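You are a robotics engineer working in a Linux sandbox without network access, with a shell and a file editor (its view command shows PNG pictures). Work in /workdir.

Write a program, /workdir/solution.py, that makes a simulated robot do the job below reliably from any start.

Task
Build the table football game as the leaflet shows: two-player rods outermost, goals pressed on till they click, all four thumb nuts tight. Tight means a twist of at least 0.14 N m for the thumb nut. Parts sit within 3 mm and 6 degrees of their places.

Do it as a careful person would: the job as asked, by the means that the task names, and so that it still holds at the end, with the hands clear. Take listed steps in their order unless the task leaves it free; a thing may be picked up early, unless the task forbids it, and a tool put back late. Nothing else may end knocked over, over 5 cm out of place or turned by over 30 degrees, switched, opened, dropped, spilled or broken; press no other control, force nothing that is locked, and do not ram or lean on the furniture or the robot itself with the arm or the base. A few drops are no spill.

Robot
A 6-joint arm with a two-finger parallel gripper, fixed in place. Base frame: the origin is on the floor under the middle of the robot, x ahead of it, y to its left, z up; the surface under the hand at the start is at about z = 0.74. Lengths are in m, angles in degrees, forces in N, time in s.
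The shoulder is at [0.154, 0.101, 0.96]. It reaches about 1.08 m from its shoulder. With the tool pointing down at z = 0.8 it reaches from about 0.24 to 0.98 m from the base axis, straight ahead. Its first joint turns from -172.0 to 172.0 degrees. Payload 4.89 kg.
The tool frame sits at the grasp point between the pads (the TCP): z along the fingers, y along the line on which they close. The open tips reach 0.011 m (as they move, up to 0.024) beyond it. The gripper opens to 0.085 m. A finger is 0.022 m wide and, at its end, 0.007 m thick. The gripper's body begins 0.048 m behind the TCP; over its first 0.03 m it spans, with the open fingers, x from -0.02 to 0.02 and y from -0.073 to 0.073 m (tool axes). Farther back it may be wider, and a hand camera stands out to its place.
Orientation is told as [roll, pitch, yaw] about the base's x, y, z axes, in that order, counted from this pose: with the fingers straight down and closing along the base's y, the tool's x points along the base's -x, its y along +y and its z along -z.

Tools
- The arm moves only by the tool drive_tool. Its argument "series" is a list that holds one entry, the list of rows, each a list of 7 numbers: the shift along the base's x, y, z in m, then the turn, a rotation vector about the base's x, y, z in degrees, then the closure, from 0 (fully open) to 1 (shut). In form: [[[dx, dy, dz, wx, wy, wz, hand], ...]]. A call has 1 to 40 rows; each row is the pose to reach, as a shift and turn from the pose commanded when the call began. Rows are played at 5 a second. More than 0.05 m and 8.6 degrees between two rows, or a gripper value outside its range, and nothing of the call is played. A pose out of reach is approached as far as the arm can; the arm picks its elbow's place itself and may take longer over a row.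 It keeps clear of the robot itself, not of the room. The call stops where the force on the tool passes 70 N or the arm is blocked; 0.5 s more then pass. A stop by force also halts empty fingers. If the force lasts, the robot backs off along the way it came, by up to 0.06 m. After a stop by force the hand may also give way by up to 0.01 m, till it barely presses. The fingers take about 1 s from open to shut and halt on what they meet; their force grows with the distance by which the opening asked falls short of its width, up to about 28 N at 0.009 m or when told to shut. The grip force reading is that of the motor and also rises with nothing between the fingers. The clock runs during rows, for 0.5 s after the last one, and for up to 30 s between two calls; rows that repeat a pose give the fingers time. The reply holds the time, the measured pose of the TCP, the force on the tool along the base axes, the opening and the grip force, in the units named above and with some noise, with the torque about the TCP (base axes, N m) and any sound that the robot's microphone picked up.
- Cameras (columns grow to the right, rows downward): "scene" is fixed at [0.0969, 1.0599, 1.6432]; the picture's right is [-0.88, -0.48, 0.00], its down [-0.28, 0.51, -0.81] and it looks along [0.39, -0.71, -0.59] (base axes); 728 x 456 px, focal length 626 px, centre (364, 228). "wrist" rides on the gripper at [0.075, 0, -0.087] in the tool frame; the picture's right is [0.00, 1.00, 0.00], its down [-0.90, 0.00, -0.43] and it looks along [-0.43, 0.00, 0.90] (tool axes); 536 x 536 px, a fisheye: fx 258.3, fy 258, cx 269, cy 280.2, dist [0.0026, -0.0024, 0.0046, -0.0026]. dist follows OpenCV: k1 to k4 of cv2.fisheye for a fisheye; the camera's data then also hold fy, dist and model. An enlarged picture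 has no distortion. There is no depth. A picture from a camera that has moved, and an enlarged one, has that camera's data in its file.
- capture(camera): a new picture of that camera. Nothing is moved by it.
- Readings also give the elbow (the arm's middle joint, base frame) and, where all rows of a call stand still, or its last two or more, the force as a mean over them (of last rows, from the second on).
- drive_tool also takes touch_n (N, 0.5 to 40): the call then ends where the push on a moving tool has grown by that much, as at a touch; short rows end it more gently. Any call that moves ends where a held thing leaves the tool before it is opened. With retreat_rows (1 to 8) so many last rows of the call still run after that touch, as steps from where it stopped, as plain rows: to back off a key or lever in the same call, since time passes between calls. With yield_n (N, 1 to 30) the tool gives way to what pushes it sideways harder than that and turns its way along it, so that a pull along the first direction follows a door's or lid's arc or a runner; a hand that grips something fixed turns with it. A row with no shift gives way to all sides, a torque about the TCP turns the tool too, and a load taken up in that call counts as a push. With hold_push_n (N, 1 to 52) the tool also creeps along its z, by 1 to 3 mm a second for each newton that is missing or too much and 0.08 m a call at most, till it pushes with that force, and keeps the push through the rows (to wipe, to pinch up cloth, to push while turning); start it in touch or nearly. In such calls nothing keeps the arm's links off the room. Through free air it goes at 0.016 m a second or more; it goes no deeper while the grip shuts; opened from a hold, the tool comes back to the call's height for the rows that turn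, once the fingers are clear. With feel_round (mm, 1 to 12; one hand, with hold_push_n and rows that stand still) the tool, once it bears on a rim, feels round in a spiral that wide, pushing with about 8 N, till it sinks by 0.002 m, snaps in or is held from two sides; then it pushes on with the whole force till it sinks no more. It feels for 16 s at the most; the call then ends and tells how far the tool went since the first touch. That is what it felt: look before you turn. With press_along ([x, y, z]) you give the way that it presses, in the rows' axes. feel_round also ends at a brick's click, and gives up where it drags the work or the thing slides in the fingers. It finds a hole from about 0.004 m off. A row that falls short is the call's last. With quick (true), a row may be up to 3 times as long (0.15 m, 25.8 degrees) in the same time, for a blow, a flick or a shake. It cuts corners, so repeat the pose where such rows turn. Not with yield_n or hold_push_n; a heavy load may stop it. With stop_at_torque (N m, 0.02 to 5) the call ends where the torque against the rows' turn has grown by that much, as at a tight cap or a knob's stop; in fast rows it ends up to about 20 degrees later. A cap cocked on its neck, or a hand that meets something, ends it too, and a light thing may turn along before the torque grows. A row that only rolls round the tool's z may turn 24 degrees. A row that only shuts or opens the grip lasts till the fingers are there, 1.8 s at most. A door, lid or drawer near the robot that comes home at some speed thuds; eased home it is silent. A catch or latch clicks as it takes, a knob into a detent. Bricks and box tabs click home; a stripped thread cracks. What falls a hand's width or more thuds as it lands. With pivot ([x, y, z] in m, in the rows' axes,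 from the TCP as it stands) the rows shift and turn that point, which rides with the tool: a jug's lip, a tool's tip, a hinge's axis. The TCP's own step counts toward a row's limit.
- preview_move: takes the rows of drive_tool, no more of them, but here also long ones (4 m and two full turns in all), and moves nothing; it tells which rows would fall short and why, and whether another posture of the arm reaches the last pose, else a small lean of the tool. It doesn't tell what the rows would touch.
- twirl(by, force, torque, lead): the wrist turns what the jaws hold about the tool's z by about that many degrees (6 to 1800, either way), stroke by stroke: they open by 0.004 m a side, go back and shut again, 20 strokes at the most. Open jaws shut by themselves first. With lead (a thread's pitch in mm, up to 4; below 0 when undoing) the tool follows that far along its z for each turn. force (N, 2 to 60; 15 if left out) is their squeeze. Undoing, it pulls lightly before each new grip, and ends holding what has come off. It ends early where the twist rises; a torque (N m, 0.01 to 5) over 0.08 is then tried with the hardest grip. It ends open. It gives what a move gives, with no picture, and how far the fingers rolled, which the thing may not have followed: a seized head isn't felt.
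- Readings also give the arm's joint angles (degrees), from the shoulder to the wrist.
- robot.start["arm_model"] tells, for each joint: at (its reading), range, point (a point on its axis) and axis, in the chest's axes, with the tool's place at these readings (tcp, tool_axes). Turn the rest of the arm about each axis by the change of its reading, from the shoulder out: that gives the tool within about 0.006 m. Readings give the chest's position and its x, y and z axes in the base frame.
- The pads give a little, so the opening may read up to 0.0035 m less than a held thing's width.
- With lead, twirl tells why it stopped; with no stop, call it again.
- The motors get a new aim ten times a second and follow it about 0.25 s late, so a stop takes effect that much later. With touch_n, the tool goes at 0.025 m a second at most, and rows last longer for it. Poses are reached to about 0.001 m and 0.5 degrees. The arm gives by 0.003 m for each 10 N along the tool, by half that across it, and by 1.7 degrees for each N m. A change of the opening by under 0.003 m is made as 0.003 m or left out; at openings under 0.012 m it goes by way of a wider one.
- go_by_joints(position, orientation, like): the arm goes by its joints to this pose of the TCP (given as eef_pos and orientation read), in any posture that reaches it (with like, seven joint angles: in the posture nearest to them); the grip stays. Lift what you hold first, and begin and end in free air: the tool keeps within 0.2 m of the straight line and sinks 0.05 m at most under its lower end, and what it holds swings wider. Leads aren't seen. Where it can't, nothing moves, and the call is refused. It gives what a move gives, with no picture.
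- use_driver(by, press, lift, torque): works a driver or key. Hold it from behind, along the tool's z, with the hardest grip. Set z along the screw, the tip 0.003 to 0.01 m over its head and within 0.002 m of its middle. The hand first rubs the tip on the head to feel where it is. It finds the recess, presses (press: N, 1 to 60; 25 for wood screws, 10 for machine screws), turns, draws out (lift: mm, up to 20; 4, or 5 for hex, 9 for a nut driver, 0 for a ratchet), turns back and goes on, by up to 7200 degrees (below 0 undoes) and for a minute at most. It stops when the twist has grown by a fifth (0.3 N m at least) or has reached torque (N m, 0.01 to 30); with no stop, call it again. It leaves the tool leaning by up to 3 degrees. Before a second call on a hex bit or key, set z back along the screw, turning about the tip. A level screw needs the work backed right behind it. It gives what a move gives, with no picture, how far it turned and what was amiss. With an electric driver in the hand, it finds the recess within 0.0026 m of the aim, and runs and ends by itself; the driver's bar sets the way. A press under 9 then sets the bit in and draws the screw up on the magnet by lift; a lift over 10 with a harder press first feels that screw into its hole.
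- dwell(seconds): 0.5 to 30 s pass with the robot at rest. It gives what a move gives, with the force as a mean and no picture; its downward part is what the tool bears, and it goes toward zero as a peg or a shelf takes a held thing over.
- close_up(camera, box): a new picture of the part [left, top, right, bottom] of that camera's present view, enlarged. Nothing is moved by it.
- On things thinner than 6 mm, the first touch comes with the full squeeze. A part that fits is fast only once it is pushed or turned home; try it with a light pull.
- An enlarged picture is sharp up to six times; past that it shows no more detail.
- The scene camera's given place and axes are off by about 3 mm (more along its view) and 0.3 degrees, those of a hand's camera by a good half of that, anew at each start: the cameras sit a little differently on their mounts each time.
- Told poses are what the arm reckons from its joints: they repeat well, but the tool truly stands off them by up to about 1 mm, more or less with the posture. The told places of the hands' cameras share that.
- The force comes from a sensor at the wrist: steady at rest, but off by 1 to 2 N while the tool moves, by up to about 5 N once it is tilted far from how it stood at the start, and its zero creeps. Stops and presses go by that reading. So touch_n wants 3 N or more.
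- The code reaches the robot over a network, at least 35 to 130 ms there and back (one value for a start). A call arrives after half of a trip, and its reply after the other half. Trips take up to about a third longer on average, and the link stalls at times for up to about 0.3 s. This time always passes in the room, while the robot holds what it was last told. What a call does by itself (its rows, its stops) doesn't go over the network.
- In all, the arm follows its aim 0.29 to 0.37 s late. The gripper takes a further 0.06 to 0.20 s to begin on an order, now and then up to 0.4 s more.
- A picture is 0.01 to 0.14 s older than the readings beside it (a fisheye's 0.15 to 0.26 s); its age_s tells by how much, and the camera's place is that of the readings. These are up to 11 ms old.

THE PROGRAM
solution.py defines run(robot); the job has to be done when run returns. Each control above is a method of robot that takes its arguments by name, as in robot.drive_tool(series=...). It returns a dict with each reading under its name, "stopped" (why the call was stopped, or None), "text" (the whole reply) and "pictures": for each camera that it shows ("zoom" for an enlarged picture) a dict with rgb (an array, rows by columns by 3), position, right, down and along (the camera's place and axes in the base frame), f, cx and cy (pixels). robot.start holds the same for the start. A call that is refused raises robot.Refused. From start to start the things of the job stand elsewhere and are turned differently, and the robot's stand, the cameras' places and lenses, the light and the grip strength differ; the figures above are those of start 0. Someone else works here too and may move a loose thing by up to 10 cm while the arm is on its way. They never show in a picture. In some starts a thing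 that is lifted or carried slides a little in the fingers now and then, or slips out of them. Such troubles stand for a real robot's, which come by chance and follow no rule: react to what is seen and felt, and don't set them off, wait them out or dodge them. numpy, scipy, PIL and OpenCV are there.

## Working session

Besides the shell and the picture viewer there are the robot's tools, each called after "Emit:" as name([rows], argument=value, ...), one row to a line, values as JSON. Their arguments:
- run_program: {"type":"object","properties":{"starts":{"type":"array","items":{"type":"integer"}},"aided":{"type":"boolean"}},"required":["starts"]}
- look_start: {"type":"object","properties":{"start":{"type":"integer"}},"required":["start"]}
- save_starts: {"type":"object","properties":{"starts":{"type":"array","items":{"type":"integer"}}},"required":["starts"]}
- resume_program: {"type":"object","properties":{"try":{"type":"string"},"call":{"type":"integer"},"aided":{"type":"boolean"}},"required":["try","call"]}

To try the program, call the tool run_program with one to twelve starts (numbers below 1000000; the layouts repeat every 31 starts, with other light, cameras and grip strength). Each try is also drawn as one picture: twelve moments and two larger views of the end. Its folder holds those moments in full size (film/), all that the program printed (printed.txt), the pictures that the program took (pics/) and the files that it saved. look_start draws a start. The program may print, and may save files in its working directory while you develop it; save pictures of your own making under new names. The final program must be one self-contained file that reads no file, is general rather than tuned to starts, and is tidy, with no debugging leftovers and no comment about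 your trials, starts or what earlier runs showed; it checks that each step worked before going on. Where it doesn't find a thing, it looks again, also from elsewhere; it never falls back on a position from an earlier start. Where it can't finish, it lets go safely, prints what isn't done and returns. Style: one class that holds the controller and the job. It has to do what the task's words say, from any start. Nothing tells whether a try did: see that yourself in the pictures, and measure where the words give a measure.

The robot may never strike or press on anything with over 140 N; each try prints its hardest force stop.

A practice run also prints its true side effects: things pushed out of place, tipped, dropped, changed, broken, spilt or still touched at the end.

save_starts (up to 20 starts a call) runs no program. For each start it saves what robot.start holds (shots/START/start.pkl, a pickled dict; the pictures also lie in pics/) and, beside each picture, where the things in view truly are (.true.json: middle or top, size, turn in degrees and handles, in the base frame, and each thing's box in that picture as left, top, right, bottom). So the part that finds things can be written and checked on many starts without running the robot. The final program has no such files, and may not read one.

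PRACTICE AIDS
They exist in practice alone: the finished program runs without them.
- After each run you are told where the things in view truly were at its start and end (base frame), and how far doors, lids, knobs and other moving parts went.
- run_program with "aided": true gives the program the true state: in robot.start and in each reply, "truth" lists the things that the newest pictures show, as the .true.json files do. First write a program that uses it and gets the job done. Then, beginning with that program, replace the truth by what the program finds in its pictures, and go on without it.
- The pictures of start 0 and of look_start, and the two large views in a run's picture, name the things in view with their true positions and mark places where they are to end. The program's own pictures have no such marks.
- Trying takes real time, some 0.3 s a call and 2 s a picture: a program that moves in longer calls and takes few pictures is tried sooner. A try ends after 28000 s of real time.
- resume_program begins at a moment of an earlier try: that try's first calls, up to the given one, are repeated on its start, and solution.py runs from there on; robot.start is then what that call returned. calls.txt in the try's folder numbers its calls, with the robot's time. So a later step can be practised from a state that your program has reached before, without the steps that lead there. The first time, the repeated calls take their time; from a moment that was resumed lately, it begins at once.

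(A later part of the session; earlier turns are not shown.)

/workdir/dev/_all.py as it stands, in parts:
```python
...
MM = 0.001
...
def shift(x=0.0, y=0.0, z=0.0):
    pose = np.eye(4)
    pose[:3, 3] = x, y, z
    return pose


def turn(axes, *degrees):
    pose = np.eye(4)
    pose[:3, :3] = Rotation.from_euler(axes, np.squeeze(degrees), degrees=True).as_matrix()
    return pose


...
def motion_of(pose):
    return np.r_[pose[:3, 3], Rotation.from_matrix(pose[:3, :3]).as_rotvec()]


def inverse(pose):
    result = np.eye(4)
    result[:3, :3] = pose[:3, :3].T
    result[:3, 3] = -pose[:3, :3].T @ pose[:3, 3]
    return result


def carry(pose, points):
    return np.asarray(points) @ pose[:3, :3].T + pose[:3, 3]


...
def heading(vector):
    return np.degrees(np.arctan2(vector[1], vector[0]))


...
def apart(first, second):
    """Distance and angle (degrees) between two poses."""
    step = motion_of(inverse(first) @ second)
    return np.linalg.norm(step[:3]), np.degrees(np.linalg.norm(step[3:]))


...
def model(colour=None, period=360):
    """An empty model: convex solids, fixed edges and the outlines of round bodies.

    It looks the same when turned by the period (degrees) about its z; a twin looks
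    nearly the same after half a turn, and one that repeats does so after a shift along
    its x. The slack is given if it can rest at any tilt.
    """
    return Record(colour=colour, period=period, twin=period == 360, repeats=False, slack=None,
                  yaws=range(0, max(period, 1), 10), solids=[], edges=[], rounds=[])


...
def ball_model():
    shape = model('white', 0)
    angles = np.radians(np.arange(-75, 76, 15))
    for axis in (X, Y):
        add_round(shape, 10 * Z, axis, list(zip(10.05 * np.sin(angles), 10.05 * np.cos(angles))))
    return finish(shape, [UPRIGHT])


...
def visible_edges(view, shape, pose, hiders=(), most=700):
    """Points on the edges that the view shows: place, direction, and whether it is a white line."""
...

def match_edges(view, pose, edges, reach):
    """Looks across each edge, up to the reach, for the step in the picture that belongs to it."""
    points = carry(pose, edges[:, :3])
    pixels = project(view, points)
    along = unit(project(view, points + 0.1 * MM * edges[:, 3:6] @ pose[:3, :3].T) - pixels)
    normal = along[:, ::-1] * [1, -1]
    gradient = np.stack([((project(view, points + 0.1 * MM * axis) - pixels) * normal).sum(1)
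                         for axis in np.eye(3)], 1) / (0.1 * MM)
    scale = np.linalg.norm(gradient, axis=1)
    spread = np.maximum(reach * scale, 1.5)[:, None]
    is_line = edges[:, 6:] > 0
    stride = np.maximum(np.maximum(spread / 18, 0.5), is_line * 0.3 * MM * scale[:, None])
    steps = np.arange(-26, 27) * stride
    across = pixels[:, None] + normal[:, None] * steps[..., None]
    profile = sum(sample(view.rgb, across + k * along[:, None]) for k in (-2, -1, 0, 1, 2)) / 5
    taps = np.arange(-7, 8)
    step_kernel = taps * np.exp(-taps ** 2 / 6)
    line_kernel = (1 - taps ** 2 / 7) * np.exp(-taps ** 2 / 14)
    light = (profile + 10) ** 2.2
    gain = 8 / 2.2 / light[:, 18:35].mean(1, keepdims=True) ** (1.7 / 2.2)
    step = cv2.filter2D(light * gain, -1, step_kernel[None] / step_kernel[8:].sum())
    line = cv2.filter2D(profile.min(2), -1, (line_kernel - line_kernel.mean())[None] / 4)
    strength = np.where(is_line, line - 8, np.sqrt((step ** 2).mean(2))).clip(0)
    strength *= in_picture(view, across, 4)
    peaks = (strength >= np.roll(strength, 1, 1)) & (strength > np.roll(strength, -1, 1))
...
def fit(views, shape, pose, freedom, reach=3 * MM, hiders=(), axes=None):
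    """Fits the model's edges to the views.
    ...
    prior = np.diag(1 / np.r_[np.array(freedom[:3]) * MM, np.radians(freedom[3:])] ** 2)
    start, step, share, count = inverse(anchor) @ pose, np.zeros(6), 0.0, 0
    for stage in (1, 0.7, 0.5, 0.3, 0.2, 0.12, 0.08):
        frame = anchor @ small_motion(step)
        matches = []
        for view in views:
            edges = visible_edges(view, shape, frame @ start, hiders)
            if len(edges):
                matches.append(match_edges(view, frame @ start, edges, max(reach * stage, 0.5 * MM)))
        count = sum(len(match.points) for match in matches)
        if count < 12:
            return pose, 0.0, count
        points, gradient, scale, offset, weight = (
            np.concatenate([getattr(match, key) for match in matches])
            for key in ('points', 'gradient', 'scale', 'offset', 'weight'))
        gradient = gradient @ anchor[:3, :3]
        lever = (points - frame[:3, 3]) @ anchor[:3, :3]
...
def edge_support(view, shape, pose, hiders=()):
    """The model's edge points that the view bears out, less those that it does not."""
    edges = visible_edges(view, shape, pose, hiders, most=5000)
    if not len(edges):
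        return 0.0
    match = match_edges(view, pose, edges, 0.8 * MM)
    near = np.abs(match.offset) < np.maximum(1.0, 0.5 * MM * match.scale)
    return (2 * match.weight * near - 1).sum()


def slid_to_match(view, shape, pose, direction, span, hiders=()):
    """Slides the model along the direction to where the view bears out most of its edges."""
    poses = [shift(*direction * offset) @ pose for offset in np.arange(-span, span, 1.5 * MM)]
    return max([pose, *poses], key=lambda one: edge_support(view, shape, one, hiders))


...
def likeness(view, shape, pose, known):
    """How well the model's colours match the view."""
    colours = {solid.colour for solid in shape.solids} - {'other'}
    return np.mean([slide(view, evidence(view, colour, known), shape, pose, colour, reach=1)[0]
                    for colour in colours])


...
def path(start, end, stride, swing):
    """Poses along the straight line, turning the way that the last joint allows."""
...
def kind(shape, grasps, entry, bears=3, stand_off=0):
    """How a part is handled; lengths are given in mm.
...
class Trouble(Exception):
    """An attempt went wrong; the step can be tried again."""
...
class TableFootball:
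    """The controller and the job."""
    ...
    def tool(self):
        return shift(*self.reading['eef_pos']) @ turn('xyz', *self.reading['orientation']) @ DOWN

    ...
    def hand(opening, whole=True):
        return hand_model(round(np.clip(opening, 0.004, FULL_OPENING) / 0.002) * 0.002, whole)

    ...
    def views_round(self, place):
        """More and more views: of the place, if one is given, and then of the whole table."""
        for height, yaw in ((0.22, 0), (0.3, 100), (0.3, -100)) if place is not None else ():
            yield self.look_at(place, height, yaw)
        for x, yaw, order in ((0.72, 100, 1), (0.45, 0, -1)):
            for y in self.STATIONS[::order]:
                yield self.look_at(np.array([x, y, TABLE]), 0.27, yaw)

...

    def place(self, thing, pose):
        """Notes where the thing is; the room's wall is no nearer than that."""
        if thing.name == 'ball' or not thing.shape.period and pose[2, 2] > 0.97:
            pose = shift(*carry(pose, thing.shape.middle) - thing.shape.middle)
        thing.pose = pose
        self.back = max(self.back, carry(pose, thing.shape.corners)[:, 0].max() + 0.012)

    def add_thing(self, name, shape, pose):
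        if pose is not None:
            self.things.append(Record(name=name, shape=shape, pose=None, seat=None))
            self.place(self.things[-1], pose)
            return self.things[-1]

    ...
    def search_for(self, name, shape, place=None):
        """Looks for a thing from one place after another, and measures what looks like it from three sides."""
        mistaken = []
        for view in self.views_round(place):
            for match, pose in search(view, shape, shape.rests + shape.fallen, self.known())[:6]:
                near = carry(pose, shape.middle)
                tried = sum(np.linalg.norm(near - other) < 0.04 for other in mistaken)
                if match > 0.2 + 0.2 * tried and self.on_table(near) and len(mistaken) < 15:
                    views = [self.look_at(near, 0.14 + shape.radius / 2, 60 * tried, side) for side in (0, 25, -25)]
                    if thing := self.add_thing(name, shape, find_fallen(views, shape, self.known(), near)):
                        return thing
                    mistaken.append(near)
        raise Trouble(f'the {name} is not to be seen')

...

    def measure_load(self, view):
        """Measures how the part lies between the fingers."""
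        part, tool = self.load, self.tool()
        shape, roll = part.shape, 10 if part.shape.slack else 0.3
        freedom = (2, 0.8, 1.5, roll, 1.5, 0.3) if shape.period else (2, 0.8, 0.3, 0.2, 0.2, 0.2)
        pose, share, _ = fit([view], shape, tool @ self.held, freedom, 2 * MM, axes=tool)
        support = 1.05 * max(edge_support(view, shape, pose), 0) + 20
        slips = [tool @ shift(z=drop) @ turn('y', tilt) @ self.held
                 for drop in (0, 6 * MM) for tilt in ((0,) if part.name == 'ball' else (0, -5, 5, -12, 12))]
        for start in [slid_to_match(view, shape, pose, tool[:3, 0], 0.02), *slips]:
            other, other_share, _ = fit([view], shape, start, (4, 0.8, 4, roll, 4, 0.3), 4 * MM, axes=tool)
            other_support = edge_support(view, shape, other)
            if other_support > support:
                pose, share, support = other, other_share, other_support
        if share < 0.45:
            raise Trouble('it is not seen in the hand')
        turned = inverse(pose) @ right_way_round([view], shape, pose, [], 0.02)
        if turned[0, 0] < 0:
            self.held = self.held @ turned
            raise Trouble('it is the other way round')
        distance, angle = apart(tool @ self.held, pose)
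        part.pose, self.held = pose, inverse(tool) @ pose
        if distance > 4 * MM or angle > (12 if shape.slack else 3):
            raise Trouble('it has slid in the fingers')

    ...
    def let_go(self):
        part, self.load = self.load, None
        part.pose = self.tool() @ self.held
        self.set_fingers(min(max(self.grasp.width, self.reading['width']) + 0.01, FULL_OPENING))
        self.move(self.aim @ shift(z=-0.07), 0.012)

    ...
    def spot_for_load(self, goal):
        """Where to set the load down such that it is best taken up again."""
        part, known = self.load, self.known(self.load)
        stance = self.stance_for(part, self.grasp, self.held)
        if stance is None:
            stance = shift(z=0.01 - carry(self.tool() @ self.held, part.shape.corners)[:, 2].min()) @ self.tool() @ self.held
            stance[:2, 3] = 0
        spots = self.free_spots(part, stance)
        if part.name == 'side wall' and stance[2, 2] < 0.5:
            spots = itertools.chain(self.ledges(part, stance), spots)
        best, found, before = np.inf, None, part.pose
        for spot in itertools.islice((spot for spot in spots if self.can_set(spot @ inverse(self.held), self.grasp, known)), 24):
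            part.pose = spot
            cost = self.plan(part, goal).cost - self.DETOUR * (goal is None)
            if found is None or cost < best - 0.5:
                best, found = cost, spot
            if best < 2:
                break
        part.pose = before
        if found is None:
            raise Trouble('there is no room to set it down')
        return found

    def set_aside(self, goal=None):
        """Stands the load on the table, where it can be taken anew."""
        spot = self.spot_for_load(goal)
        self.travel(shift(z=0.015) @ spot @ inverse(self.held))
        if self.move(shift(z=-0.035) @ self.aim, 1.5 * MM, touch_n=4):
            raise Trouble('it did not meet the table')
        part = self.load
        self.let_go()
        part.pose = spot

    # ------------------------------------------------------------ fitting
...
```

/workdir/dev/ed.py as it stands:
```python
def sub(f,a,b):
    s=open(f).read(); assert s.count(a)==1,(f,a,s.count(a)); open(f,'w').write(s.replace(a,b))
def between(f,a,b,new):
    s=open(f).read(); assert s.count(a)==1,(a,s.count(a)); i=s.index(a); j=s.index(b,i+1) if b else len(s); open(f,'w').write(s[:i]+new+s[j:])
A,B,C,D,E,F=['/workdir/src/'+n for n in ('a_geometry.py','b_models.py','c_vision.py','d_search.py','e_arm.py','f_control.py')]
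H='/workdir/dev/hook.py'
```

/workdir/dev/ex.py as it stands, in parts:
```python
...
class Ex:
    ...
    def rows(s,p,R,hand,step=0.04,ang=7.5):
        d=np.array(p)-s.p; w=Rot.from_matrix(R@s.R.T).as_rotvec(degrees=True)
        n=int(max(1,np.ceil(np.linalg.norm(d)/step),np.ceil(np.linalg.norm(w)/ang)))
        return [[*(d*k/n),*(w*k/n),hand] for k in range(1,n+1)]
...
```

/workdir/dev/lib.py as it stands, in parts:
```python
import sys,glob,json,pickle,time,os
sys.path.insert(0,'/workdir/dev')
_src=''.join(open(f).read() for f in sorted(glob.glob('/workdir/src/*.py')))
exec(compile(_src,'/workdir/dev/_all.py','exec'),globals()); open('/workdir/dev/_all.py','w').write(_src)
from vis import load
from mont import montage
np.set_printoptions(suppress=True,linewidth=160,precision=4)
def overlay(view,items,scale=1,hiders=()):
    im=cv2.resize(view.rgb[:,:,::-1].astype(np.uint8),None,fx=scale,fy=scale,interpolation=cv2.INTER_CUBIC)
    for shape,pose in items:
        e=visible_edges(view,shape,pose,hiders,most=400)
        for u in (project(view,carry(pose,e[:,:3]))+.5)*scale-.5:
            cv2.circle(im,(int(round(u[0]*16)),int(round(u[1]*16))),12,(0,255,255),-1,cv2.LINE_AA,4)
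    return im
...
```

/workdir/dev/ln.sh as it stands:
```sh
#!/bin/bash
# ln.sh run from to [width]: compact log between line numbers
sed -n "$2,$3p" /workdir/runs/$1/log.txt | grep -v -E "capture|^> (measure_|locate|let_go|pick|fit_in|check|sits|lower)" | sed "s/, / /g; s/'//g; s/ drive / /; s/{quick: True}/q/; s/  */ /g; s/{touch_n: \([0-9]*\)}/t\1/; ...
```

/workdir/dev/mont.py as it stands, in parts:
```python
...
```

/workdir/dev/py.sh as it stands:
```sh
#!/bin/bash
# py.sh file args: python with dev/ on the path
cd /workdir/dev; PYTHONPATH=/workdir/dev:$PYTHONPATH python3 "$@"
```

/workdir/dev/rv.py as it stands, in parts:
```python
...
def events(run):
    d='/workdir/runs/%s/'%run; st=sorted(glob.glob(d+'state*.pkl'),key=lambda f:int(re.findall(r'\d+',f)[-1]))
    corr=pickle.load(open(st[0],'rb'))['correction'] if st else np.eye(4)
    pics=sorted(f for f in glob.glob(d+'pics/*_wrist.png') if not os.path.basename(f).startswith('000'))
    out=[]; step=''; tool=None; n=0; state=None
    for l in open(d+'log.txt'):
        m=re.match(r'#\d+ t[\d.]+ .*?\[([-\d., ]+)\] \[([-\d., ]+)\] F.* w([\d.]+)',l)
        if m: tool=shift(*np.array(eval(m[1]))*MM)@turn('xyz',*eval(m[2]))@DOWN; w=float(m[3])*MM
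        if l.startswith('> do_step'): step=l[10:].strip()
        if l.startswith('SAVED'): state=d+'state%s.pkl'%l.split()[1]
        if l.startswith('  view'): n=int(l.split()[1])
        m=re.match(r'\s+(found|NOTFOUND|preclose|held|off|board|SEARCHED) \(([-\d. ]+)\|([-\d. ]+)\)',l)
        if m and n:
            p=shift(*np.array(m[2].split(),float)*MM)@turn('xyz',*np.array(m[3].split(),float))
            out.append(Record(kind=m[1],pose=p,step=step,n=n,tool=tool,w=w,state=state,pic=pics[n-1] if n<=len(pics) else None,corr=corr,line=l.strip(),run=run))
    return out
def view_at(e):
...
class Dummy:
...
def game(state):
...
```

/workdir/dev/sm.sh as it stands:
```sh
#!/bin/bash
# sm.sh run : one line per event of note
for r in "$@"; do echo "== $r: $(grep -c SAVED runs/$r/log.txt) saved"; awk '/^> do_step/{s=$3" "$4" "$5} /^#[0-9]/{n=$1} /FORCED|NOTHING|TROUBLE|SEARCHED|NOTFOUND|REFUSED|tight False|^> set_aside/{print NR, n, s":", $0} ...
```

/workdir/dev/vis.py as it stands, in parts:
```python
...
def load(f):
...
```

```bash
cd /workdir/dev; cat > /tmp/t.py <<'EOF'
from rv import *
import lib
def tint(v,a,b):
    w=Record(**vars(v)); r=v.rgb+6; m=r.mean(2,keepdims=True); w.rgb=110*(r/m)**a*(m/110)**b; return w
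V=[(1,1),(2,0),(2,0.25),(2,0.5),(3,0.3),(1.5,0.25)]
out={}
for run in sorted(os.listdir('/workdir/runs')):
    if run[:3] not in('017','018','019','020') or not os.path.exists('/workdir/runs/%s/log.txt'%run) or run in('018_start11','020_start9'): continue
    try: ev=events(run)
    except Exception as ex: continue
    for e in ev:
        if e.step.startswith('ball') and e.kind in('found','NOTFOUND','preclose','off','held','board') and e.pic:
            g=game(e.state); sh=g.kinds['ball'].shape; v=view_at(e)
            if e.kind=='board': board=e.pose; continue
            known=[(t.shape,t.pose) for t in g.things if t.name!='ball']
            pose=e.pose
            if e.kind=='held': pose=e.tool@e.pose; known=[]
            if e.kind=='off':
                seats=[board@s.seat for s in g.steps[-2:]]; pose=min(seats,key=lambda s:np.linalg.norm((s-e.tool)[:2,3]))
            if e.kind=='NOTFOUND' and likeness(v,sh,pose,known)<0.3: continue
            row=[]
            for a,b in V:
                p,share,n=fit([tint(v,a,b)],sh,pose,(2,2,0.5,.3,.3,.3),3*MM,known)
                row.append([share,*((p-pose)[:3,3]*1000 if e.kind!='off' else (inverse(pose)@p)[:3,3]*1000)])
            out.setdefault(e.kind.replace('NOTFOUND','found'),[]).append(row)
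for k,a in out.items():
    a=np.array(a); print(k,len(a))
    for i,ab in enumerate(V): print('  ',ab,'share',np.percentile(a[:,i,0],[0,10,50]).round(2),'d',np.percentile(np.linalg.norm(a[:,i,1:3],axis=1),[50,90,100]).round(1))
EOF
./py.sh /tmp/t.py
```

```text
found 35
   (1, 1) share [0.44 0.53 0.65] d [0.1 0.4 3.1]
   (2, 0) share [0.69 1.   1.  ] d [0.6 1.4 5.4]
   (2, 0.25) share [0.52 0.87 1.  ] d [0.5 1.6 3.6]
   (2, 0.5) share [0.62 0.66 0.85] d [0.3 1.1 3.3]
   (3, 0.3) share [0.48 0.84 1.  ] d [0.6 1.5 3.6]
   (1.5, 0.25) share [0.5  0.83 1.  ] d [0.4 1.5 3.5]
preclose 27
   (1, 1) share [0.79 0.82 0.93] d [0.1 0.2 0.3]
   (2, 0) share [0.6  0.72 0.92] d [0.5 0.8 0.9]
   (2, 0.25) share [0.86 0.92 1.  ] d [0.2 0.4 0.6]
   (2, 0.5) share [0.86 0.91 1.  ] d [0.1 0.3 0.4]
   (3, 0.3) share [0.86 0.9  1.  ] d [0.2 0.4 0.7]
   (1.5, 0.25) share [0.82 0.87 1.  ] d [0.2 0.4 0.5]
held 24
   (1, 1) share [0.55 0.72 0.79] d [0.2 0.3 0.6]
   (2, 0) share [0.45 0.54 0.66] d [1.  1.3 1.4]
   (2, 0.25) share [0.52 0.59 0.79] d [0.6 0.8 0.8]
   (2, 0.5) share [0.48 0.7  0.81] d [0.2 0.5 0.6]
   (3, 0.3) share [0.54 0.59 0.82] d [0.5 0.8 0.9]
   (1.5, 0.25) share [0.45 0.65 0.78] d [0.5 0.6 0.8]
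off 24
   (1, 1) share [0.61 0.8  1.  ] d [0.8 1.1 1.4]
   (2, 0) share [0.5  0.53 0.64] d [0.7 1.1 1.3]
   (2, 0.25) share [0.8  0.84 1.  ] d [0.4 0.7 0.9]
   (2, 0.5) share [0.92 1.   1.  ] d [0.6 0.8 1.1]
   (3, 0.3) share [0.62 0.73 0.96] d [0.4 0.8 0.8]
   (1.5, 0.25) share [0.92 0.98 1.  ] d [0.4 0.7 0.9]
```

```bash
cd /workdir; dev/ln.sh 020_start11 349 430 150 | cut -c1-140 | awk 'NR<16 || NR>40'; echo; dev/ln.sh 020_start14 401 425 150
```

```text
 plan cost 20.2 width 8.0 fits 1 tilt 55 (653.7 -186.8 764.0 | 89.75 -0.04 -0.04)
#174 15 t7 [533.6 -243.8 773.9] [54.9 0.1 -0.1] F [-1.8 -2.2 1.5] T [-0.05 -0.15 -0.26] w25.9 
 view 41
 preclose (654.4 -186.6 764.5 | 89.68 -0.21 -0.18) share 0.93 n 110
#176 2 [533.2 -243.4 776.0] [55.6 -0.8 0.3] F [-3.52 -1.35 5.58] T [0.42 -0.67 -0.1] w13.7 g30 
#177 23 q [624.6 -90.2 888.8] [-0.2 0.2 -89.8] F [0.01 -0.47 -1.19] T [0.14 -0.06 0.01] w7.9 g30 
 view 42
 held (-122.2 0.9 53.2 | 179.71 0.70 179.77) share 0.80 n 147 slid -1.5 0.9 -0.7 | 0.3 -0.7 -0.2
 board (713.1 -211.1 760.3 | -0.03 -0.03 -89.95) share 1.00 n 183
#179 9 t7 [624.3 -89.7 867.1] [0.2 0.1 -90.3] F [0.0 0.07 0.75] T [-0.19 -0.03 0.03] w7.9 g31 
> wiggle 
#180 18 [624.6 -89.6 866.9] [0.2 0.7 -90.3] F [-0.78 -0.69 -0.15] T [-0.06 0.02 -0.05] w7.9 g31 
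> wiggle 
#181 18 [624.6 -89.9 866.6] [0.4 0.8 -90.3] F [-0.16 -0.37 -1.04] T [0.12 -0.03 0.02] w7.9 g31 
#182 4 [624.8 -90.0 863.9] [0.4 0.8 -90.3] F [-0.16 -0.58 -0.64] T [0.16 -0.02 0.01] w7.9 g31 
> recover
#202 8 [624.1 -89.6 849.6] [0.1 0.6 -90.3] F [-0.29 -0.71 -1.66] T [0.1 -0.08 0.06] w7.9 g31 
> do_step side wall
> set_aside 
#203 17 q [491.8 -312.9 909.2] [0.2 0.9 75.7] F [0.1 -0.2 -1.1] T [-0.06 0.03 0.01] w7.9 g31 
#204 9 q [480.4 -331.8 810.1] [0.4 0.7 89.4] F [-0.02 -0.42 -1.08] T [-0.07 -0.05 0.02] w7.9 g31 
#205 24 t4 [481.3 -331.9 800.7] [0.4 0.3 89.4] F [-0.5 -0.1 0.9] T [0.27 -0.05 0.04] w7.9 g31 STOP 9
#206 2 [481.3 -331.7 800.6] [0.5 0.8 89.8] F [-0.14 -0.27 -0.14] T [-0.02 -0.05 0.02] w18.4 
#207 6 [481.5 -330.2 871.2] [0.5 0.8 89.8] F [0.1 -0.4 -0.7] T [0.04 0.01 0.0] w18.4 
> do_step side wall
#208 9 q [479.9 -209.8 871.5] [0.0 0.0 89.9] F [-0.27 0.2 -0.48] T [0.02 -0.01 0.03] w26.5 
 view 43
 found (482.9 -212.4 739.8 | 0.11 -0.24 89.81) share 0.97 n 372
 plan cost 0.0 width 8.0 fits 1 tilt 0 (482.9 -212.4 739.8 | 0.11 -0.24 89.81)
#210 15 t7 [483.7 -212.8 785.9] [0.1 0.0 89.9] F [-0.3 -0.4 0.3] T [0.05 -0.05 0.03] w26.5 
 view 44
 preclose (483.3 -212.6 739.9 | 0.10 -0.34 89.72) share 0.93 n 314
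#212 2 [483.7 -212.8 786.0] [0.0 0.0 89.9] F [-0.33 -0.37 0.24] T [0.02 -0.08 0.03] w7.9 g32 
#213 18 q [614.7 -211.0 896.1] [0.0 0.2 -75.7] F [-0.4 0.0 -1.1] T [0.0 -0.06 0.0] w7.9 g31 
#214 6 q [625.4 -210.4 881.6] [0.0 0.2 -89.9] F [-0.25 -0.34 -1.06] T [0.01 -0.03 0.03] w7.9 g30 
 view 45
 held (-1.5 0.8 45.5 | 179.98 0.34 179.96) share 0.94 n 285 slid -1.1 0.8 -0.7 | 0.0 -0.3 -0.0
 board (713.0 -211.0 760.0 | 0.01 0.01 -89.92) share 1.00 n 290
#216 10 t7 [624.9 -210.0 857.2] [0.0 0.2 -89.9] F [-0.02 -0.24 -0.53] T [0.03 0.01 0.02] w7.9 g31 
#217 4 [624.8 -210.2 855.3] [0.0 -0.2 -89.9] F [-0.36 0.15 0.85] T [-0.23 -0.02 0.01] w7.9 g31 
> wiggle 
#218 18 [624.6 -210.0 854.4] [0.0 0.2 -89.9] F [-0.15 -0.53 -0.83] T [0.09 -0.02 0.01] w7.9 g30 
#219 4 [624.6 -209.8 852.1] [0.0 0.2 -89.9] F [-0.13 0.24 -0.33] T [-0.04 -0.03 0.01] w7.9 g31 

 plan cost 20.2 width 8.0 fits 1 tilt 55 (602.8 -28.0 763.1 | 89.78 0.24 -0.07)
#198 15 t7 [542.9 -84.7 773.2] [-54.8 -0.2 179.8] F [0.8 -1.4 0.7] T [0.01 0.09 0.14] w26.1 
 view 52
 preclose (603.3 -28.3 763.2 | 89.69 0.24 -0.03) share 0.92 n 409
#200 2 [542.8 -84.7 775.5] [-55.7 0.0 179.9] F [0.18 -0.99 5.3] T [0.5 -0.05 0.12] w13.9 g36 
#201 20 q [574.7 -170.3 890.0] [0.0 0.0 -90.5] F [0.28 -1.1 -1.06] T [0.07 0.0 0.03] w7.9 g37 
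 view 53
TROUBLE it has slid in the fingers
 held (60.1 -0.4 60.7 | -180.00 -0.39 0.14) share 0.95 n 312 slid 0.2 -0.4 6.8 | 0.0 -0.4 0.1
> recover
#203 8 [574.7 -170.4 919.6] [0.0 0.0 -90.5] F [-0.07 -1.19 -1.07] T [0.1 0.0 0.04] w7.9 g37 
> do_step side wall
#204 7 q [574.5 -170.5 895.5] [0.0 0.3 -89.9] F [0.17 -1.23 -0.92] T [0.09 -0.02 0.03] w7.9 g37 
 view 54
 held (60.0 -0.1 60.6 | -179.93 -0.32 0.12) share 0.95 n 295 slid -0.1 0.3 -0.1 | 0.1 0.1 -0.0
 board (663.1 -111.1 759.8 | 0.00 0.01 -90.08) share 1.00 n 315
#206 10 t7 [575.7 -171.6 871.8] [0.0 0.4 -89.9] F [-0.01 -0.61 -0.57] T [0.05 0.03 0.04] w7.9 g37 
#207 4 [576.0 -171.5 870.6] [0.0 0.0 -89.9] F [-0.65 0.29 2.95] T [-0.1 0.0 0.0] w7.9 g37 
```

```bash
cd /workdir/dev; cat > /tmp/e4.py <<'EOF'
from ed import *
sub(A,"""    its x. The slack is given if it can rest at any tilt.
    \"\"\"
    return Record(colour=colour, period=period, twin=period == 360, repeats=False, slack=None,
                  yaws""","""    its x. The slack is given if it can rest at any tilt. A shaded one stands out more by
    its hue than by its brightness.
    \"\"\"
    return Record(colour=colour, period=period, twin=period == 360, repeats=False, slack=None, shaded=False,
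                  yaws""")
sub(B,"    shape = model('white', 0)\n","    shape = model('white', 0)\n    shape.shaded = True\n")
sub(C,"def match_edges(view, pose, edges, reach):","def match_edges(view, shape, pose, edges, reach):")
sub(C,"match_edges(view, frame @ start, edges,","match_edges(view, shape, frame @ start, edges,")
sub(C,"match = match_edges(view, pose, edges,","match = match_edges(view, shape, pose, edges,")
sub(C,"""    taps = np.arange(-7, 8)
""","""    if shape.shaded:
        grey = profile.mean(2, keepdims=True) + 6
        profile = 110 * ((profile + 6) / grey) ** 2 * (grey / 110) ** 0.33
    taps = np.arange(-7, 8)
""")
between(F,'    def place(self','    def add_thing','''    def place(self, thing, pose):
        """Notes where the thing is, with its y upward if its looks allow it; the room's wall is beyond it."""
        shape, axis = thing.shape, pose[:3, 2] * np.sign(pose[2, 2] + 0.3)
        if not shape.period:
            tilt = 0 if thing.name == 'ball' or axis[2] > 0.97 else np.degrees(np.arccos(axis[2]))
            pose = shift(*carry(pose, shape.middle)) @ turn('xz', tilt, tilt and heading(axis) + 90) @ shift(*-shape.middle)
        elif shape.period == 180 and pose[2, 1] < -0.5:
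            pose = pose @ turn('z', 180)
        thing.pose = pose
        self.back = max(self.back, carry(pose, shape.corners)[:, 0].max() + 0.012)

''')
sub(F,"        raise Trouble(f'the {name} is not to be seen')","        raise (Failure if place is None else Trouble)(f'the {name} is not to be seen')")
sub(F,"for x, yaw, order in ((0.72, 100, 1), (0.45, 0, -1)):","for x, yaw, order in ((0.72, 100, 1), (0.45, 0, -1), (0.9, -100, 1)):")
sub(F,"            part.pose = spot\n            cost","            self.place(part, spot)\n            cost")
sub(F,"""        self.let_go()
        part.pose = spot
""","""        self.let_go()
        self.place(part, spot)
""")
EOF
./py.sh /tmp/e4.py; cd ..; dev/sm.sh 019_start16 | tail -12; grep -n "held" runs/019_start16/log.txt | tail -4; ls runs/019_start16/load* | tail -3
```

```text
899 #458 red score bar: > set_aside
900 #458 red score bar: TROUBLE there is no room to set it down
904 #459 red score bar: > set_aside
905 #459 red score bar: TROUBLE there is no room to set it down
909 #460 red score bar: > set_aside
910 #460 red score bar: TROUBLE there is no room to set it down
911 #460 red score bar: > set_aside
912 #460 red score bar: TROUBLE there is no room to set it down
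913 #460 red score bar: > set_aside
914 #460 red score bar: TROUBLE there is no room to set it down
915 #460 red score bar: > set_aside
916 #460 red score bar: TROUBLE there is no room to set it down
699:   held (-0.9 -0.4 26.2 | 179.97 -0.00 150.00) share 0.91 n 64 slid -0.9 -0.4 -0.4 | 0.0 -0.0 -0.0
750:   held (-1.5 -0.2 26.8 | -179.98 0.01 120.00) share 0.87 n 62 slid -1.2 -0.2 -0.3 | -0.0 0.0 -0.0
800:   held (-1.0 -0.8 27.1 | -179.97 -0.00 120.00) share 0.64 n 75 slid -1.1 -0.8 -0.2 | -0.0 0.0 -0.0
855:   held (-0.5 1.1 21.4 | -179.32 0.05 89.67) share 0.60 n 312 slid -0.5 1.1 -3.9 | -0.0 0.7 -0.3
runs/019_start16/load071.pkl
runs/019_start16/load074.pkl
runs/019_start16/load077.pkl
```

```bash
cd /workdir; dev/ln.sh 019_start16 838 876 150; cd runs/019_start16; python3 ../../dev/mont.py ../../dev/m.png 2 0.8 v075.jpg v077.jpg
```

```text
> do_step red score bar
#443 20 q [577.6 472.9 850.5] [0.1 0.0 -55.3] F [0.03 0.8 -0.5] T [-0.07 -0.06 0.0] w33.6 
 view 75
 found (578.4 472.0 740.0 | -0.04 0.12 34.65) share 0.88 n 363
#445 15 t7 [578.4 472.1 765.2] [0.1 0.0 -55.3] F [0.2 0.9 0.3] T [-0.12 -0.02 0.01] w33.6 
 view 76
 preclose (578.9 471.7 740.0 | -0.04 0.23 34.74) share 0.92 n 354
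#447 2 [578.5 472.1 765.3] [-0.3 0.1 -55.3] F [-0.14 0.81 0.9] T [-0.1 -0.08 0.01] w16.1 g26 
#448 18 q [663.2 35.6 861.3] [0.2 0.1 -0.4] F [-0.13 0.16 -0.38] T [-0.05 -0.08 -0.01] w16.1 g26 
 view 77
TROUBLE it has slid in the fingers
 held (-0.5 1.1 21.4 | -179.32 0.05 89.67) share 0.60 n 312 slid -0.5 1.1 -3.9 | -0.0 0.7 -0.3
> recover
#450 8 [663.0 35.6 890.9] [0.2 0.1 -0.4] F [-0.37 0.84 -0.61] T [-0.16 -0.12 -0.02] w16.1 g26 
> do_step red score bar
> set_aside
TROUBLE there is no room to set it down
> recover
#451 8 [662.6 35.6 921.4] [0.2 0.0 -0.4] F [-0.25 0.75 -0.4] T [-0.06 -0.05 -0.02] w16.1 g26 
> do_step red score bar
> set_aside
TROUBLE there is no room to set it down
> recover
#452 8 [663.2 35.9 951.2] [0.2 0.1 -0.4] F [0.01 0.89 0.08] T [-0.14 -0.02 -0.03] w16.1 g26 
> do_step red score bar
> set_aside
TROUBLE there is no room to set it down
> recover
#453 8 [663.1 36.0 981.2] [0.2 0.1 -0.4] F [-0.28 0.87 -0.49] T [-0.09 -0.01 -0.02] w16.1 g26 
> do_step red score bar
> set_aside
TROUBLE there is no room to set it down
> recover
```

View /workdir/dev/m.png

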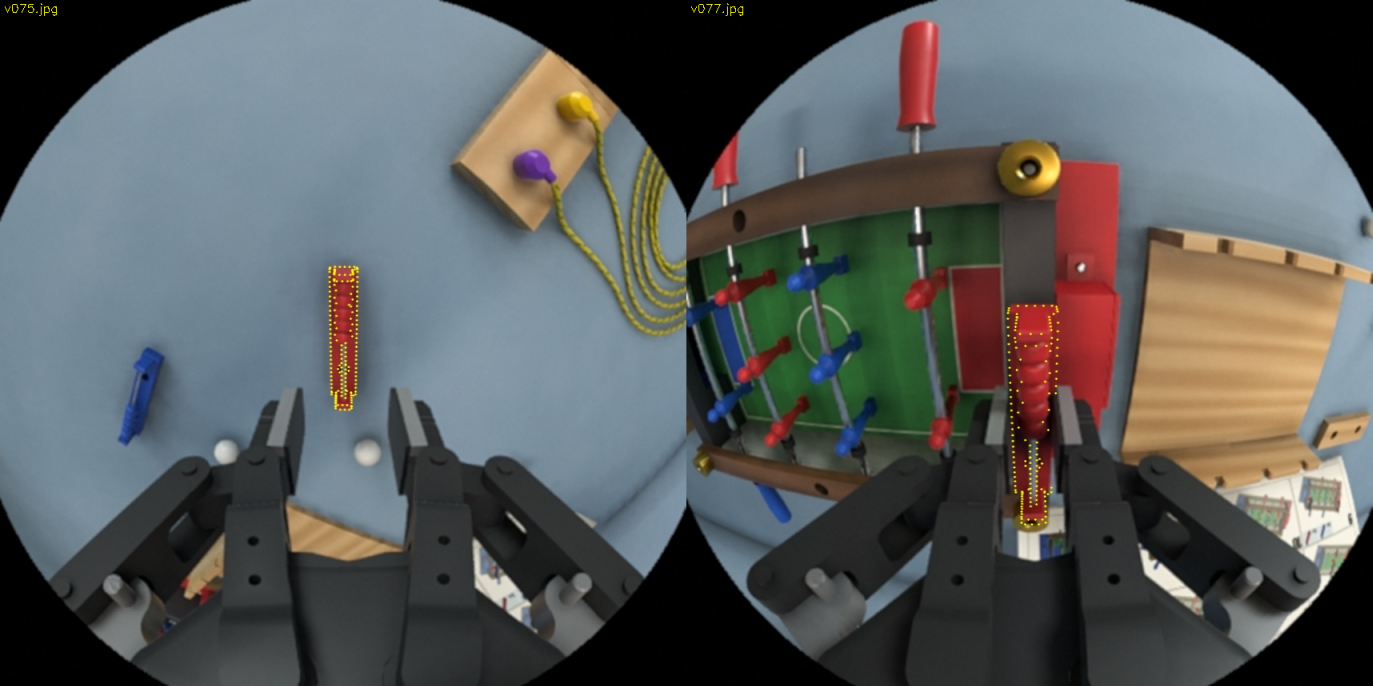

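```bash
cd /workdir; grep -h -B0 "   held" runs/01[89]_*/log.txt runs/020_*/log.txt | sed 's/.*share//; s/|//' | awk '{n++; if ($7<-1.8 || $7>1.8 || $6>1.5 || $6<-1.5 || $1<0.6) print}' | head -40; grep -h "   held" runs/01[89]_*/log.txt runs/020_*/log.txt | wc -l; grep -n "   held" runs/01[89]_*/log.txt runs/020_*/log.txt | sed 's/: .*share/ /; s/|//' | awk '{ if ($8<-1.8) print}'
```

```text
--
--
--
--
--
--
--
--
--
--
--
--
 0.79 n 321 slid 0.4 0.6 -2.1  -0.8 -1.5 0.2
--
--
--
--
--
--
--
 0.81 n 64 slid 0.6 0.1 2.3  0.1 3.3 -0.0
--
--
 0.55 n 282 slid 0.8 1.1 -1.0  -0.1 0.8 -0.5
--
--
--
--
--
--
--
--
--
 0.92 n 217 slid -0.7 -0.2 -4.8  0.0 -0.2 0.1
--
--
--
--
--
 0.74 n 321 slid 1.2 -0.5 -2.2  0.1 -1.2 0.3
309
runs/018_start11/log.txt:459  0.79 n 321 slid 0.4 0.6 -2.1  -0.8 -1.5 0.2
runs/018_start12/log.txt:344  0.92 n 217 slid -0.7 -0.2 -4.8  0.0 -0.2 0.1
runs/018_start12/log.txt:501  0.74 n 321 slid 1.2 -0.5 -2.2  0.1 -1.2 0.3
runs/018_start13/log.txt:431  0.78 n 328 slid 1.6 0.6 -1.9  -0.4 -1.5 0.2
runs/018_start6/log.txt:359  0.58 n 200 slid -1.7 -0.4 -3.9  0.0 -3.8 0.1
runs/018_start9/log.txt:243  0.78 n 282 slid 2.9 -0.0 -2.2  0.1 1.2 0.1
runs/018_start9/log.txt:362  0.89 n 314 slid 0.5 0.1 -1.9  0.1 -0.8 -0.2
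runs/019_start10/log.txt:453  0.81 n 335 slid 0.4 1.0 -1.9  -0.1 -1.5 -0.1
runs/019_start16/log.txt:855  0.60 n 312 slid -0.5 1.1 -3.9  -0.0 0.7 -0.3
runs/020_start11/log.txt:696  0.79 n 333 slid 0.5 0.8 -1.9  0.3 -1.4 0.1
runs/020_start14/log.txt:684  0.80 n 229 slid -1.7 1.4 -2.9  0.4 4.1 -0.0
```

```bash
cd /workdir/dev; cat > inhand.py <<'EOF'
"""Replays measure_load on all saved in-hand views."""
from rv import *
g=TableFootball(Dummy()); rows=[]
for f in sorted(glob.glob('/workdir/runs/01[89]_*/load*.pkl')+glob.glob('/workdir/runs/02*/load*.pkl')):
    d=pickle.load(open(f,'rb'))
    if len(sys.argv)>1 and not any(a in d['name'] for a in sys.argv[1:]): continue
    v=Record(**d['view'],maps={},hiders=[(g.hand(d['width'],False),d['tool'])]); v.rgb=np.float32(v.rgb)
    g.load=Record(name=d['name'],shape=g.kinds[d['name']].shape,pose=None); g.held=d['held']; g.tool=lambda:d['tool']; msg=''
    try: g.measure_load(v)
    except Trouble as t: msg=str(t)
    s=(g.held-d['held'])[:3,3]*1000; r=np.degrees(motion_of(g.held@inverse(d['held']))[3:])
    sup=edge_support(v,g.load.shape,d['tool']@g.held)/max(1,len(visible_edges(v,g.load.shape,d['tool']@g.held,most=5000)))
    rows.append((d['name'].split()[-1],*s,*r,sup))
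    if msg or s[2]<-2.5 or abs(s[1])>1.5 or sup<0.1: print(f[14:-4],d['name'],s.round(1),r.round(1),'%.2f'%sup,msg)
for k in sorted({r[0] for r in rows}):
    a=np.array([r[1:] for r in rows if r[0]==k]); print(k,len(a),'med',np.median(a,0).round(1),'p90',np.percentile(np.abs(a),90,axis=0).round(1))
EOF
time ./py.sh inhand.py
```

```text
018_start11/load076 thumb nut [0.6 0.1 2.3] [ 0.1  3.3 -0. ] 0.51 it has slid in the fingers
018_start12/load031 blue goal [0. 0. 0.] [ -31.3   -0.  -177.3] -0.06 it is the other way round
018_start12/load032 blue goal [0. 0. 0.] [ -32.2   -0.6 -177.1] -0.52 it is the other way round
018_start12/load033 blue goal [0. 0. 0.] [ -31.6   -0.6 -177.2] 0.65 it is the other way round
018_start6/load033 blue goal [0. 0. 0.] [  -0.    0. -180.] 0.12 it is the other way round
018_start6/load034 blue goal [0. 0. 0.] [   9.4   -0.2 -179.8] -0.67 it is the other way round
018_start9/load024 side wall [-2.3  1.   4.1] [ 0.   1.1 -0.1] 0.84 it has slid in the fingers
018_start9/load065 thumb nut [ 1.  -0.6 -0. ] [-0.1 -0.   0. ] 0.09 
019_start16/load077 red score bar [-0.5  1.1 -3.9] [-0.   0.7 -0.3] 0.20 it has slid in the fingers
020_start14/load053 side wall [ 0.2 -0.4  6.8] [ 0.  -0.4  0.1] 0.85 it has slid in the fingers
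020_start14/load060 red goal [2.5 1.  7.2] [-0.   7.4  0.2] 0.81 it has slid in the fingers
020_start14/load083 red three-player rod [-1.7  1.4 -2.9] [ 0.4  4.1 -0. ] 0.65 
020_start14/load163 ball [-1.8 -1.  -0.1] [-0. -0.  0.] 0.05 
020_start16/load051 red goal [ 0.5 -0.2  3.3] [-0.   4.   0.1] 0.71 it has slid in the fingers
020_start16/load140 ball [0. 0. 0.] [0. 0. 0.] -0.77 it is not seen in the hand
ball 20 med [-0.5  0.3 -0.1 -0.  -0.   0.   0.4] p90 [1.4 0.8 0.1 0.  0.  0.  0.7]
bar 23 med [-0.4  0.6  0.2  0.1  0.1 -0.   0.5] p90 [1.7 1.  1.9 0.2 1.  0.4 0.6]
goal 39 med [-0.3  0.3  0.   0.   0.  -0.1  0.7] p90 [  1.5   1.2   0.6   2.1   1.4 177.1   0.8]
nut 52 med [ 0.6  0.2 -0.1 -0.   0.  -0.   0.5] p90 [1.9 0.7 0.2 0.1 0.1 0.  0.7]
rail 32 med [-0.5  0.6 -0.1  0.   0.  -0.   0.8] p90 [1.4 1.1 0.9 0.  0.4 0.2 0.8]
rod 64 med [ 0.3  0.6 -0.6  0.3 -0.2 -0.   0.5] p90 [1.6 1.1 1.8 2.3 1.3 0.2 0.7]
wall 79 med [-0.2  0.5 -0.2  0.  -0.1  0.   0.8] p90 [1.6 1.  1.  0.1 0.7 0.2 0.9]
real	5m30.609s
user	7m44.713s
sys	0m2.197s
```

```bash
cd /workdir/dev; cat > /tmp/t.py <<'EOF'
from rv import *
import lib
g=TableFootball(Dummy()); F0=lib.fit; ims=[]
for f in ('019_start16/load077','020_start16/load140','020_start14/load163'):
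    d=pickle.load(open('/workdir/runs/%s.pkl'%f,'rb'))
    v=Record(**d['view'],maps={},hiders=[(g.hand(d['width'],False),d['tool'])]); v.rgb=np.float32(v.rgb)
    g.load=Record(name=d['name'],shape=g.kinds[d['name']].shape,pose=None); g.held=d['held']; g.tool=lambda:d['tool']
    def myfit(*a,**k):
        r=F0(*a,**k); h=inverse(d['tool'])@r[0]
        print('  ',((h-d['held'])[:3,3]*1000).round(1),np.degrees(motion_of(h@inverse(d['held']))[3:]).round(1),'%.2f'%r[1],r[2],'%.0f'%edge_support(v,a[1],r[0])); return r
    lib.fit=myfit; print(f,'%.0f'%edge_support(v,g.load.shape,d['tool']@d['held']))
    try: g.measure_load(v)
    except Trouble as t: print(t)
    ims.append(overlay(v,[(g.load.shape,d['tool']@d['held'])],2.5)[520:1100,430:900])
cv2.imwrite('m.png',np.hstack(ims))
EOF
./py.sh /tmp/t.py
```

```text
019_start16/load077 -177
   [-0.9  1.1  0.2] [ 0.1 -2.3 -0.2] 0.61 314 20
   [-0.5  1.1 -3.9] [-0.   0.7 -0.3] 0.60 312 61
   [ 4.4  0.8 -6.3] [ 0.   4.6 -0.6] 0.52 321 7
   [-2.7  1.1 -0.1] [ 0.  -7.  -0.2] 0.63 315 30
   [ 4.9  0.8 -4.7] [ 0.1  6.  -0.6] 0.52 321 -12
   [-2.7  1.1 -0.3] [ 0.  -7.2 -0.2] 0.60 309 29
   [ 6.8  0.8 -2.2] [ 0.1 13.  -0.6] 0.47 308 -27
   [4.1 1.1 3.8] [ 0.1  4.8 -0.2] 0.45 311 -52
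   [ 2.6  0.9 -0.5] [ 0.   0.5 -0.3] 0.42 304 -28
   [4.2 1.1 3.7] [ 0.1  6.4 -0.3] 0.44 321 -44
   [-5.   1.1  5.8] [  0.1 -16.1  -0.1] 0.56 317 3
   [8.1 0.8 0.3] [ 0.2 12.4 -0.7] 0.43 311 -65
   [-0.2  1.4 -4.4] [  -1.3    0.1 -179.9] 0.52 285 -22
   [-0.4  1.2 -4. ] [-0.1  0.7 -0.4] 0.59 321 51
it has slid in the fingers
020_start16/load140 -25
   [ 1.1 -1.5  0. ] [0. 0. 0.] 0.33 30 -17
   [ 4.2 -1.6 -1. ] [-0. -0. -0.] 0.31 29 -12
   [ 0.9  1.4 -6.4] [-0. -0.  0.] 0.81 31 17
   [-1.4 -0.2  8.6] [0. 0. 0.] 0.41 32 -13
it is not seen in the hand
020_start14/load163 -22
   [-1.8 -1.  -0.1] [-0. -0.  0.] 0.55 29 1
   [ 0.4 -0.9 -3.8] [-0. -0.  0.] 0.79 29 15
   [ 0.5 -0.8 -3.9] [-0. -0.  0.] 0.79 29 14
   [-1.5  1.2  5.7] [ 0. -0.  0.] 0.17 29 -19
```

View /workdir/dev/m.png

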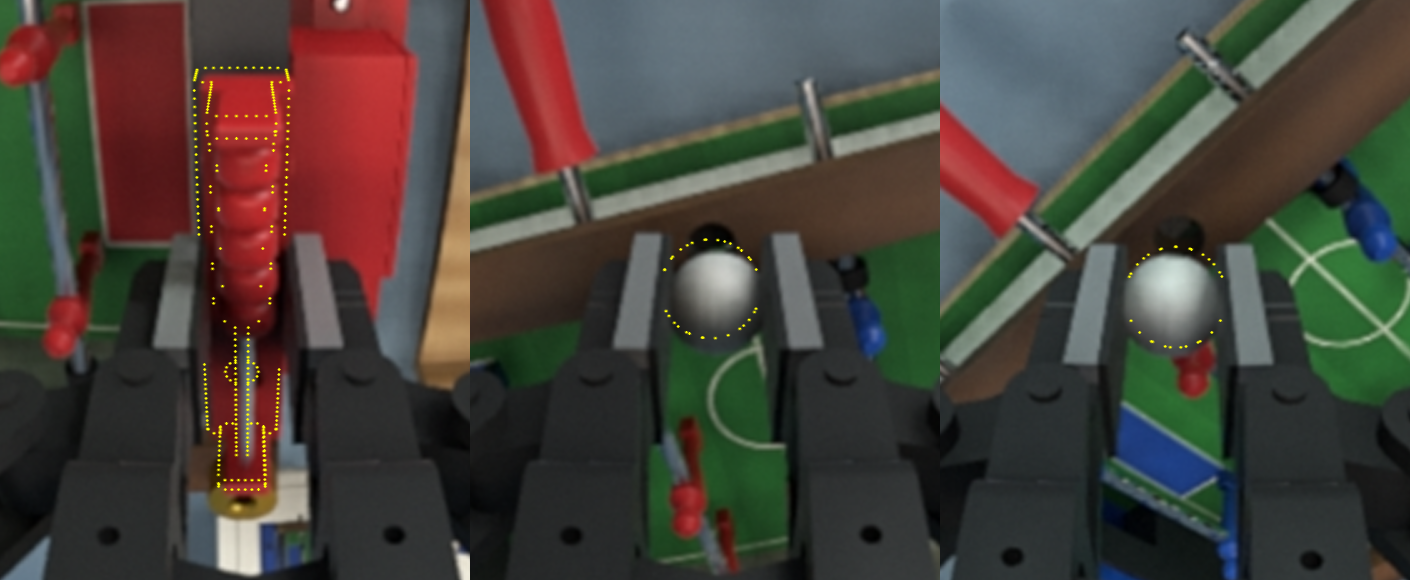

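```bash
cd /workdir; dev/ln.sh 020_start16 1143 1175 130; tail -28 runs/020_start14/log.txt | grep -E "held|found|preclose|bears|off|plan" 
```

```text
 SEARCHED (561.6 107.1 739.4 | 0.00 0.00 0.01) share 0.73 n 112 ball v136 cpu 1
> do_step ball
#551 10 q [535.2 133.5 848.6] [-0.2 -20.1 -44.9] F [-0.98 0.3 -0.45] T [0.01 -0.2 0.07] w37.7 
 view 137
 found (562.0 106.7 739.2 | 0.00 0.00 0.00) share 0.62 n 32
#553 11 q [557.9 89.8 851.4] [0.0 10.1 -104.9] F [0.09 1.42 -0.61] T [-0.15 0.02 -0.01] w27.6 
 view 138
 found (561.4 106.6 738.9 | 0.00 0.00 0.00) share 1.00 n 40
 plan cost 5.1 width 20.0 fits 1 tilt 10 (561.4 106.6 738.9 | 0.00 0.00 0.00)
#555 15 t7 [560.6 104.8 767.5] [0.0 10.1 -104.8] F [-0.4 0.4 -0.7] T [-0.06 -0.12 0.0] w27.6 
 view 139
 preclose (561.5 105.5 738.8 | -0.00 0.00 0.00) share 0.97 n 38
#557 2 [560.6 104.9 767.6] [0.0 10.1 -104.8] F [-0.48 0.45 -0.38] T [-0.03 -0.16 -0.01] w19.9 g26 
#558 18 q [575.7 -109.5 864.0] [0.0 10.2 -15.2] F [0.17 0.77 0.6] T [-0.1 -0.07 0.0] w19.7 g26 
 view 140
 held (-6.6 0.9 28.4 | 170.33 -2.58 75.22) share 0.56 n 32 slid -3.4 0.9 -0.2 | 0.0 -0.0 0.0
 board (662.5 -109.2 760.5 | -0.00 0.03 -90.17) share 0.98 n 114
#560 7 t7 [572.8 -109.3 851.5] [0.2 9.8 -15.2] F [-0.23 1.26 0.51] T [-0.2 -0.09 0.04] w19.7 g26 
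#561 4 [572.9 -109.2 849.7] [0.2 9.8 -15.2] F [0.3 1.16 0.88] T [-0.19 -0.05 0.02] w19.7 g26 
#562 4 [572.7 -109.2 846.6] [0.2 9.8 -15.2] F [0.57 0.76 0.93] T [-0.09 0.03 0.01] w19.7 g26 
#563 4 [573.0 -109.5 845.2] [0.2 9.8 -15.2] F [-0.12 1.16 2.36] T [-0.13 -0.09 0.0] w19.7 g26 
#564 4 [573.0 -109.5 845.1] [0.1 9.8 -15.2] F [-1.8 1.97 8.67] T [-0.15 -0.09 0.0] w19.7 g26 
 bears at -2.6
   preclose (417.8 325.3 739.1 | 0.00 -0.00 -0.00) share 0.86 n 36
   held (-2.7 -0.9 27.8 | -180.00 0.00 -135.00) share 0.79 n 29 slid -2.4 -0.9 -0.2 | -0.0 -0.0 0.0
   bears at -2.1
   off (0.4 1.2 -1.2 | -0.00 0.00 -0.00) share 1.00 n 40 True
```

```bash
cd /workdir/dev; cat > /tmp/e5.py <<'EOF'
from ed import *
sub(C,"(grey / 110) ** 0.33","(grey / 110) ** 0.5")
between(F,'    def measure_load(self','        if share < 0.45:','''    def measure_load(self, view):
        """Measures how the part lies between the fingers; it may have slid down or tilted there."""
        part, tool = self.load, self.tool()
        shape, expected = part.shape, tool @ self.held
        roll, sink = 10 if shape.slack else 0.3, 0.5 if part.name == 'ball' else 4
        freedom = (2, 0.8, 1.5, roll, 1.5, 0.3) if shape.period else (2, 0.8, 0.3, 0.2, 0.2, 0.2)
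        pose, share, count = fit([view], shape, expected, freedom, 2 * MM, axes=tool)
        support = 1.05 * max(edge_support(view, shape, pose), 0) + min(count / 4, 20)
        slips = [tool @ shift(z=drop) @ turn('y', tilt) @ self.held
                 for drop in (0, 6 * MM) for tilt in ((0,) if part.name == 'ball' else (0, -5, 5, -12, 12))]
        for start in [slid_to_match(view, shape, pose, tool[:3, 0], 0.02), *slips]:
            other, other_share, _ = fit([view], shape, start, (4, 0.8, sink, roll, 4, 0.3), 4 * MM, axes=tool)
            other_support = edge_support(view, shape, other)
            risen = (carry(other, shape.middle) - carry(expected, shape.middle))[2] > 3 * MM
            if other_support > support and not risen:
                pose, share, support = other, other_share, other_support
''')
sub(F,"distance, angle = apart(tool @ self.held, pose)","distance, angle = apart(expected, pose)")
EOF
./py.sh /tmp/e5.py; time ./py.sh inhand.py ball nut bar
```

```text
018_start11/load076 thumb nut [0.6 0.1 2.3] [ 0.1  3.3 -0. ] 0.51 it has slid in the fingers
018_start9/load065 thumb nut [ 1.  -0.6 -0. ] [-0.1 -0.   0. ] 0.09 
019_start16/load077 red score bar [-0.9  1.1  0.2] [ 0.1 -2.3 -0.2] 0.06 
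019_start17/load060 thumb nut [-0.3  0.6  0.9] [ 0.1  3.6 -0. ] 0.62 it has slid in the fingers
020_start16/load140 ball [0. 0. 0.] [0. 0. 0.] -0.77 it is not seen in the hand
ball 20 med [-0.6  0.3 -0.  -0.  -0.   0.   0.5] p90 [1.6 0.9 0.1 0.  0.  0.  0.8]
bar 23 med [-0.4  0.6  0.2  0.1  0.1 -0.   0.5] p90 [1.7 1.  1.5 0.2 1.4 0.4 0.6]
nut 52 med [ 0.6  0.2 -0.1 -0.   0.  -0.   0.5] p90 [1.9 0.7 0.3 0.1 0.1 0.  0.7]
real	0m50.586s
user	1m20.971s
sys	0m0.593s
```

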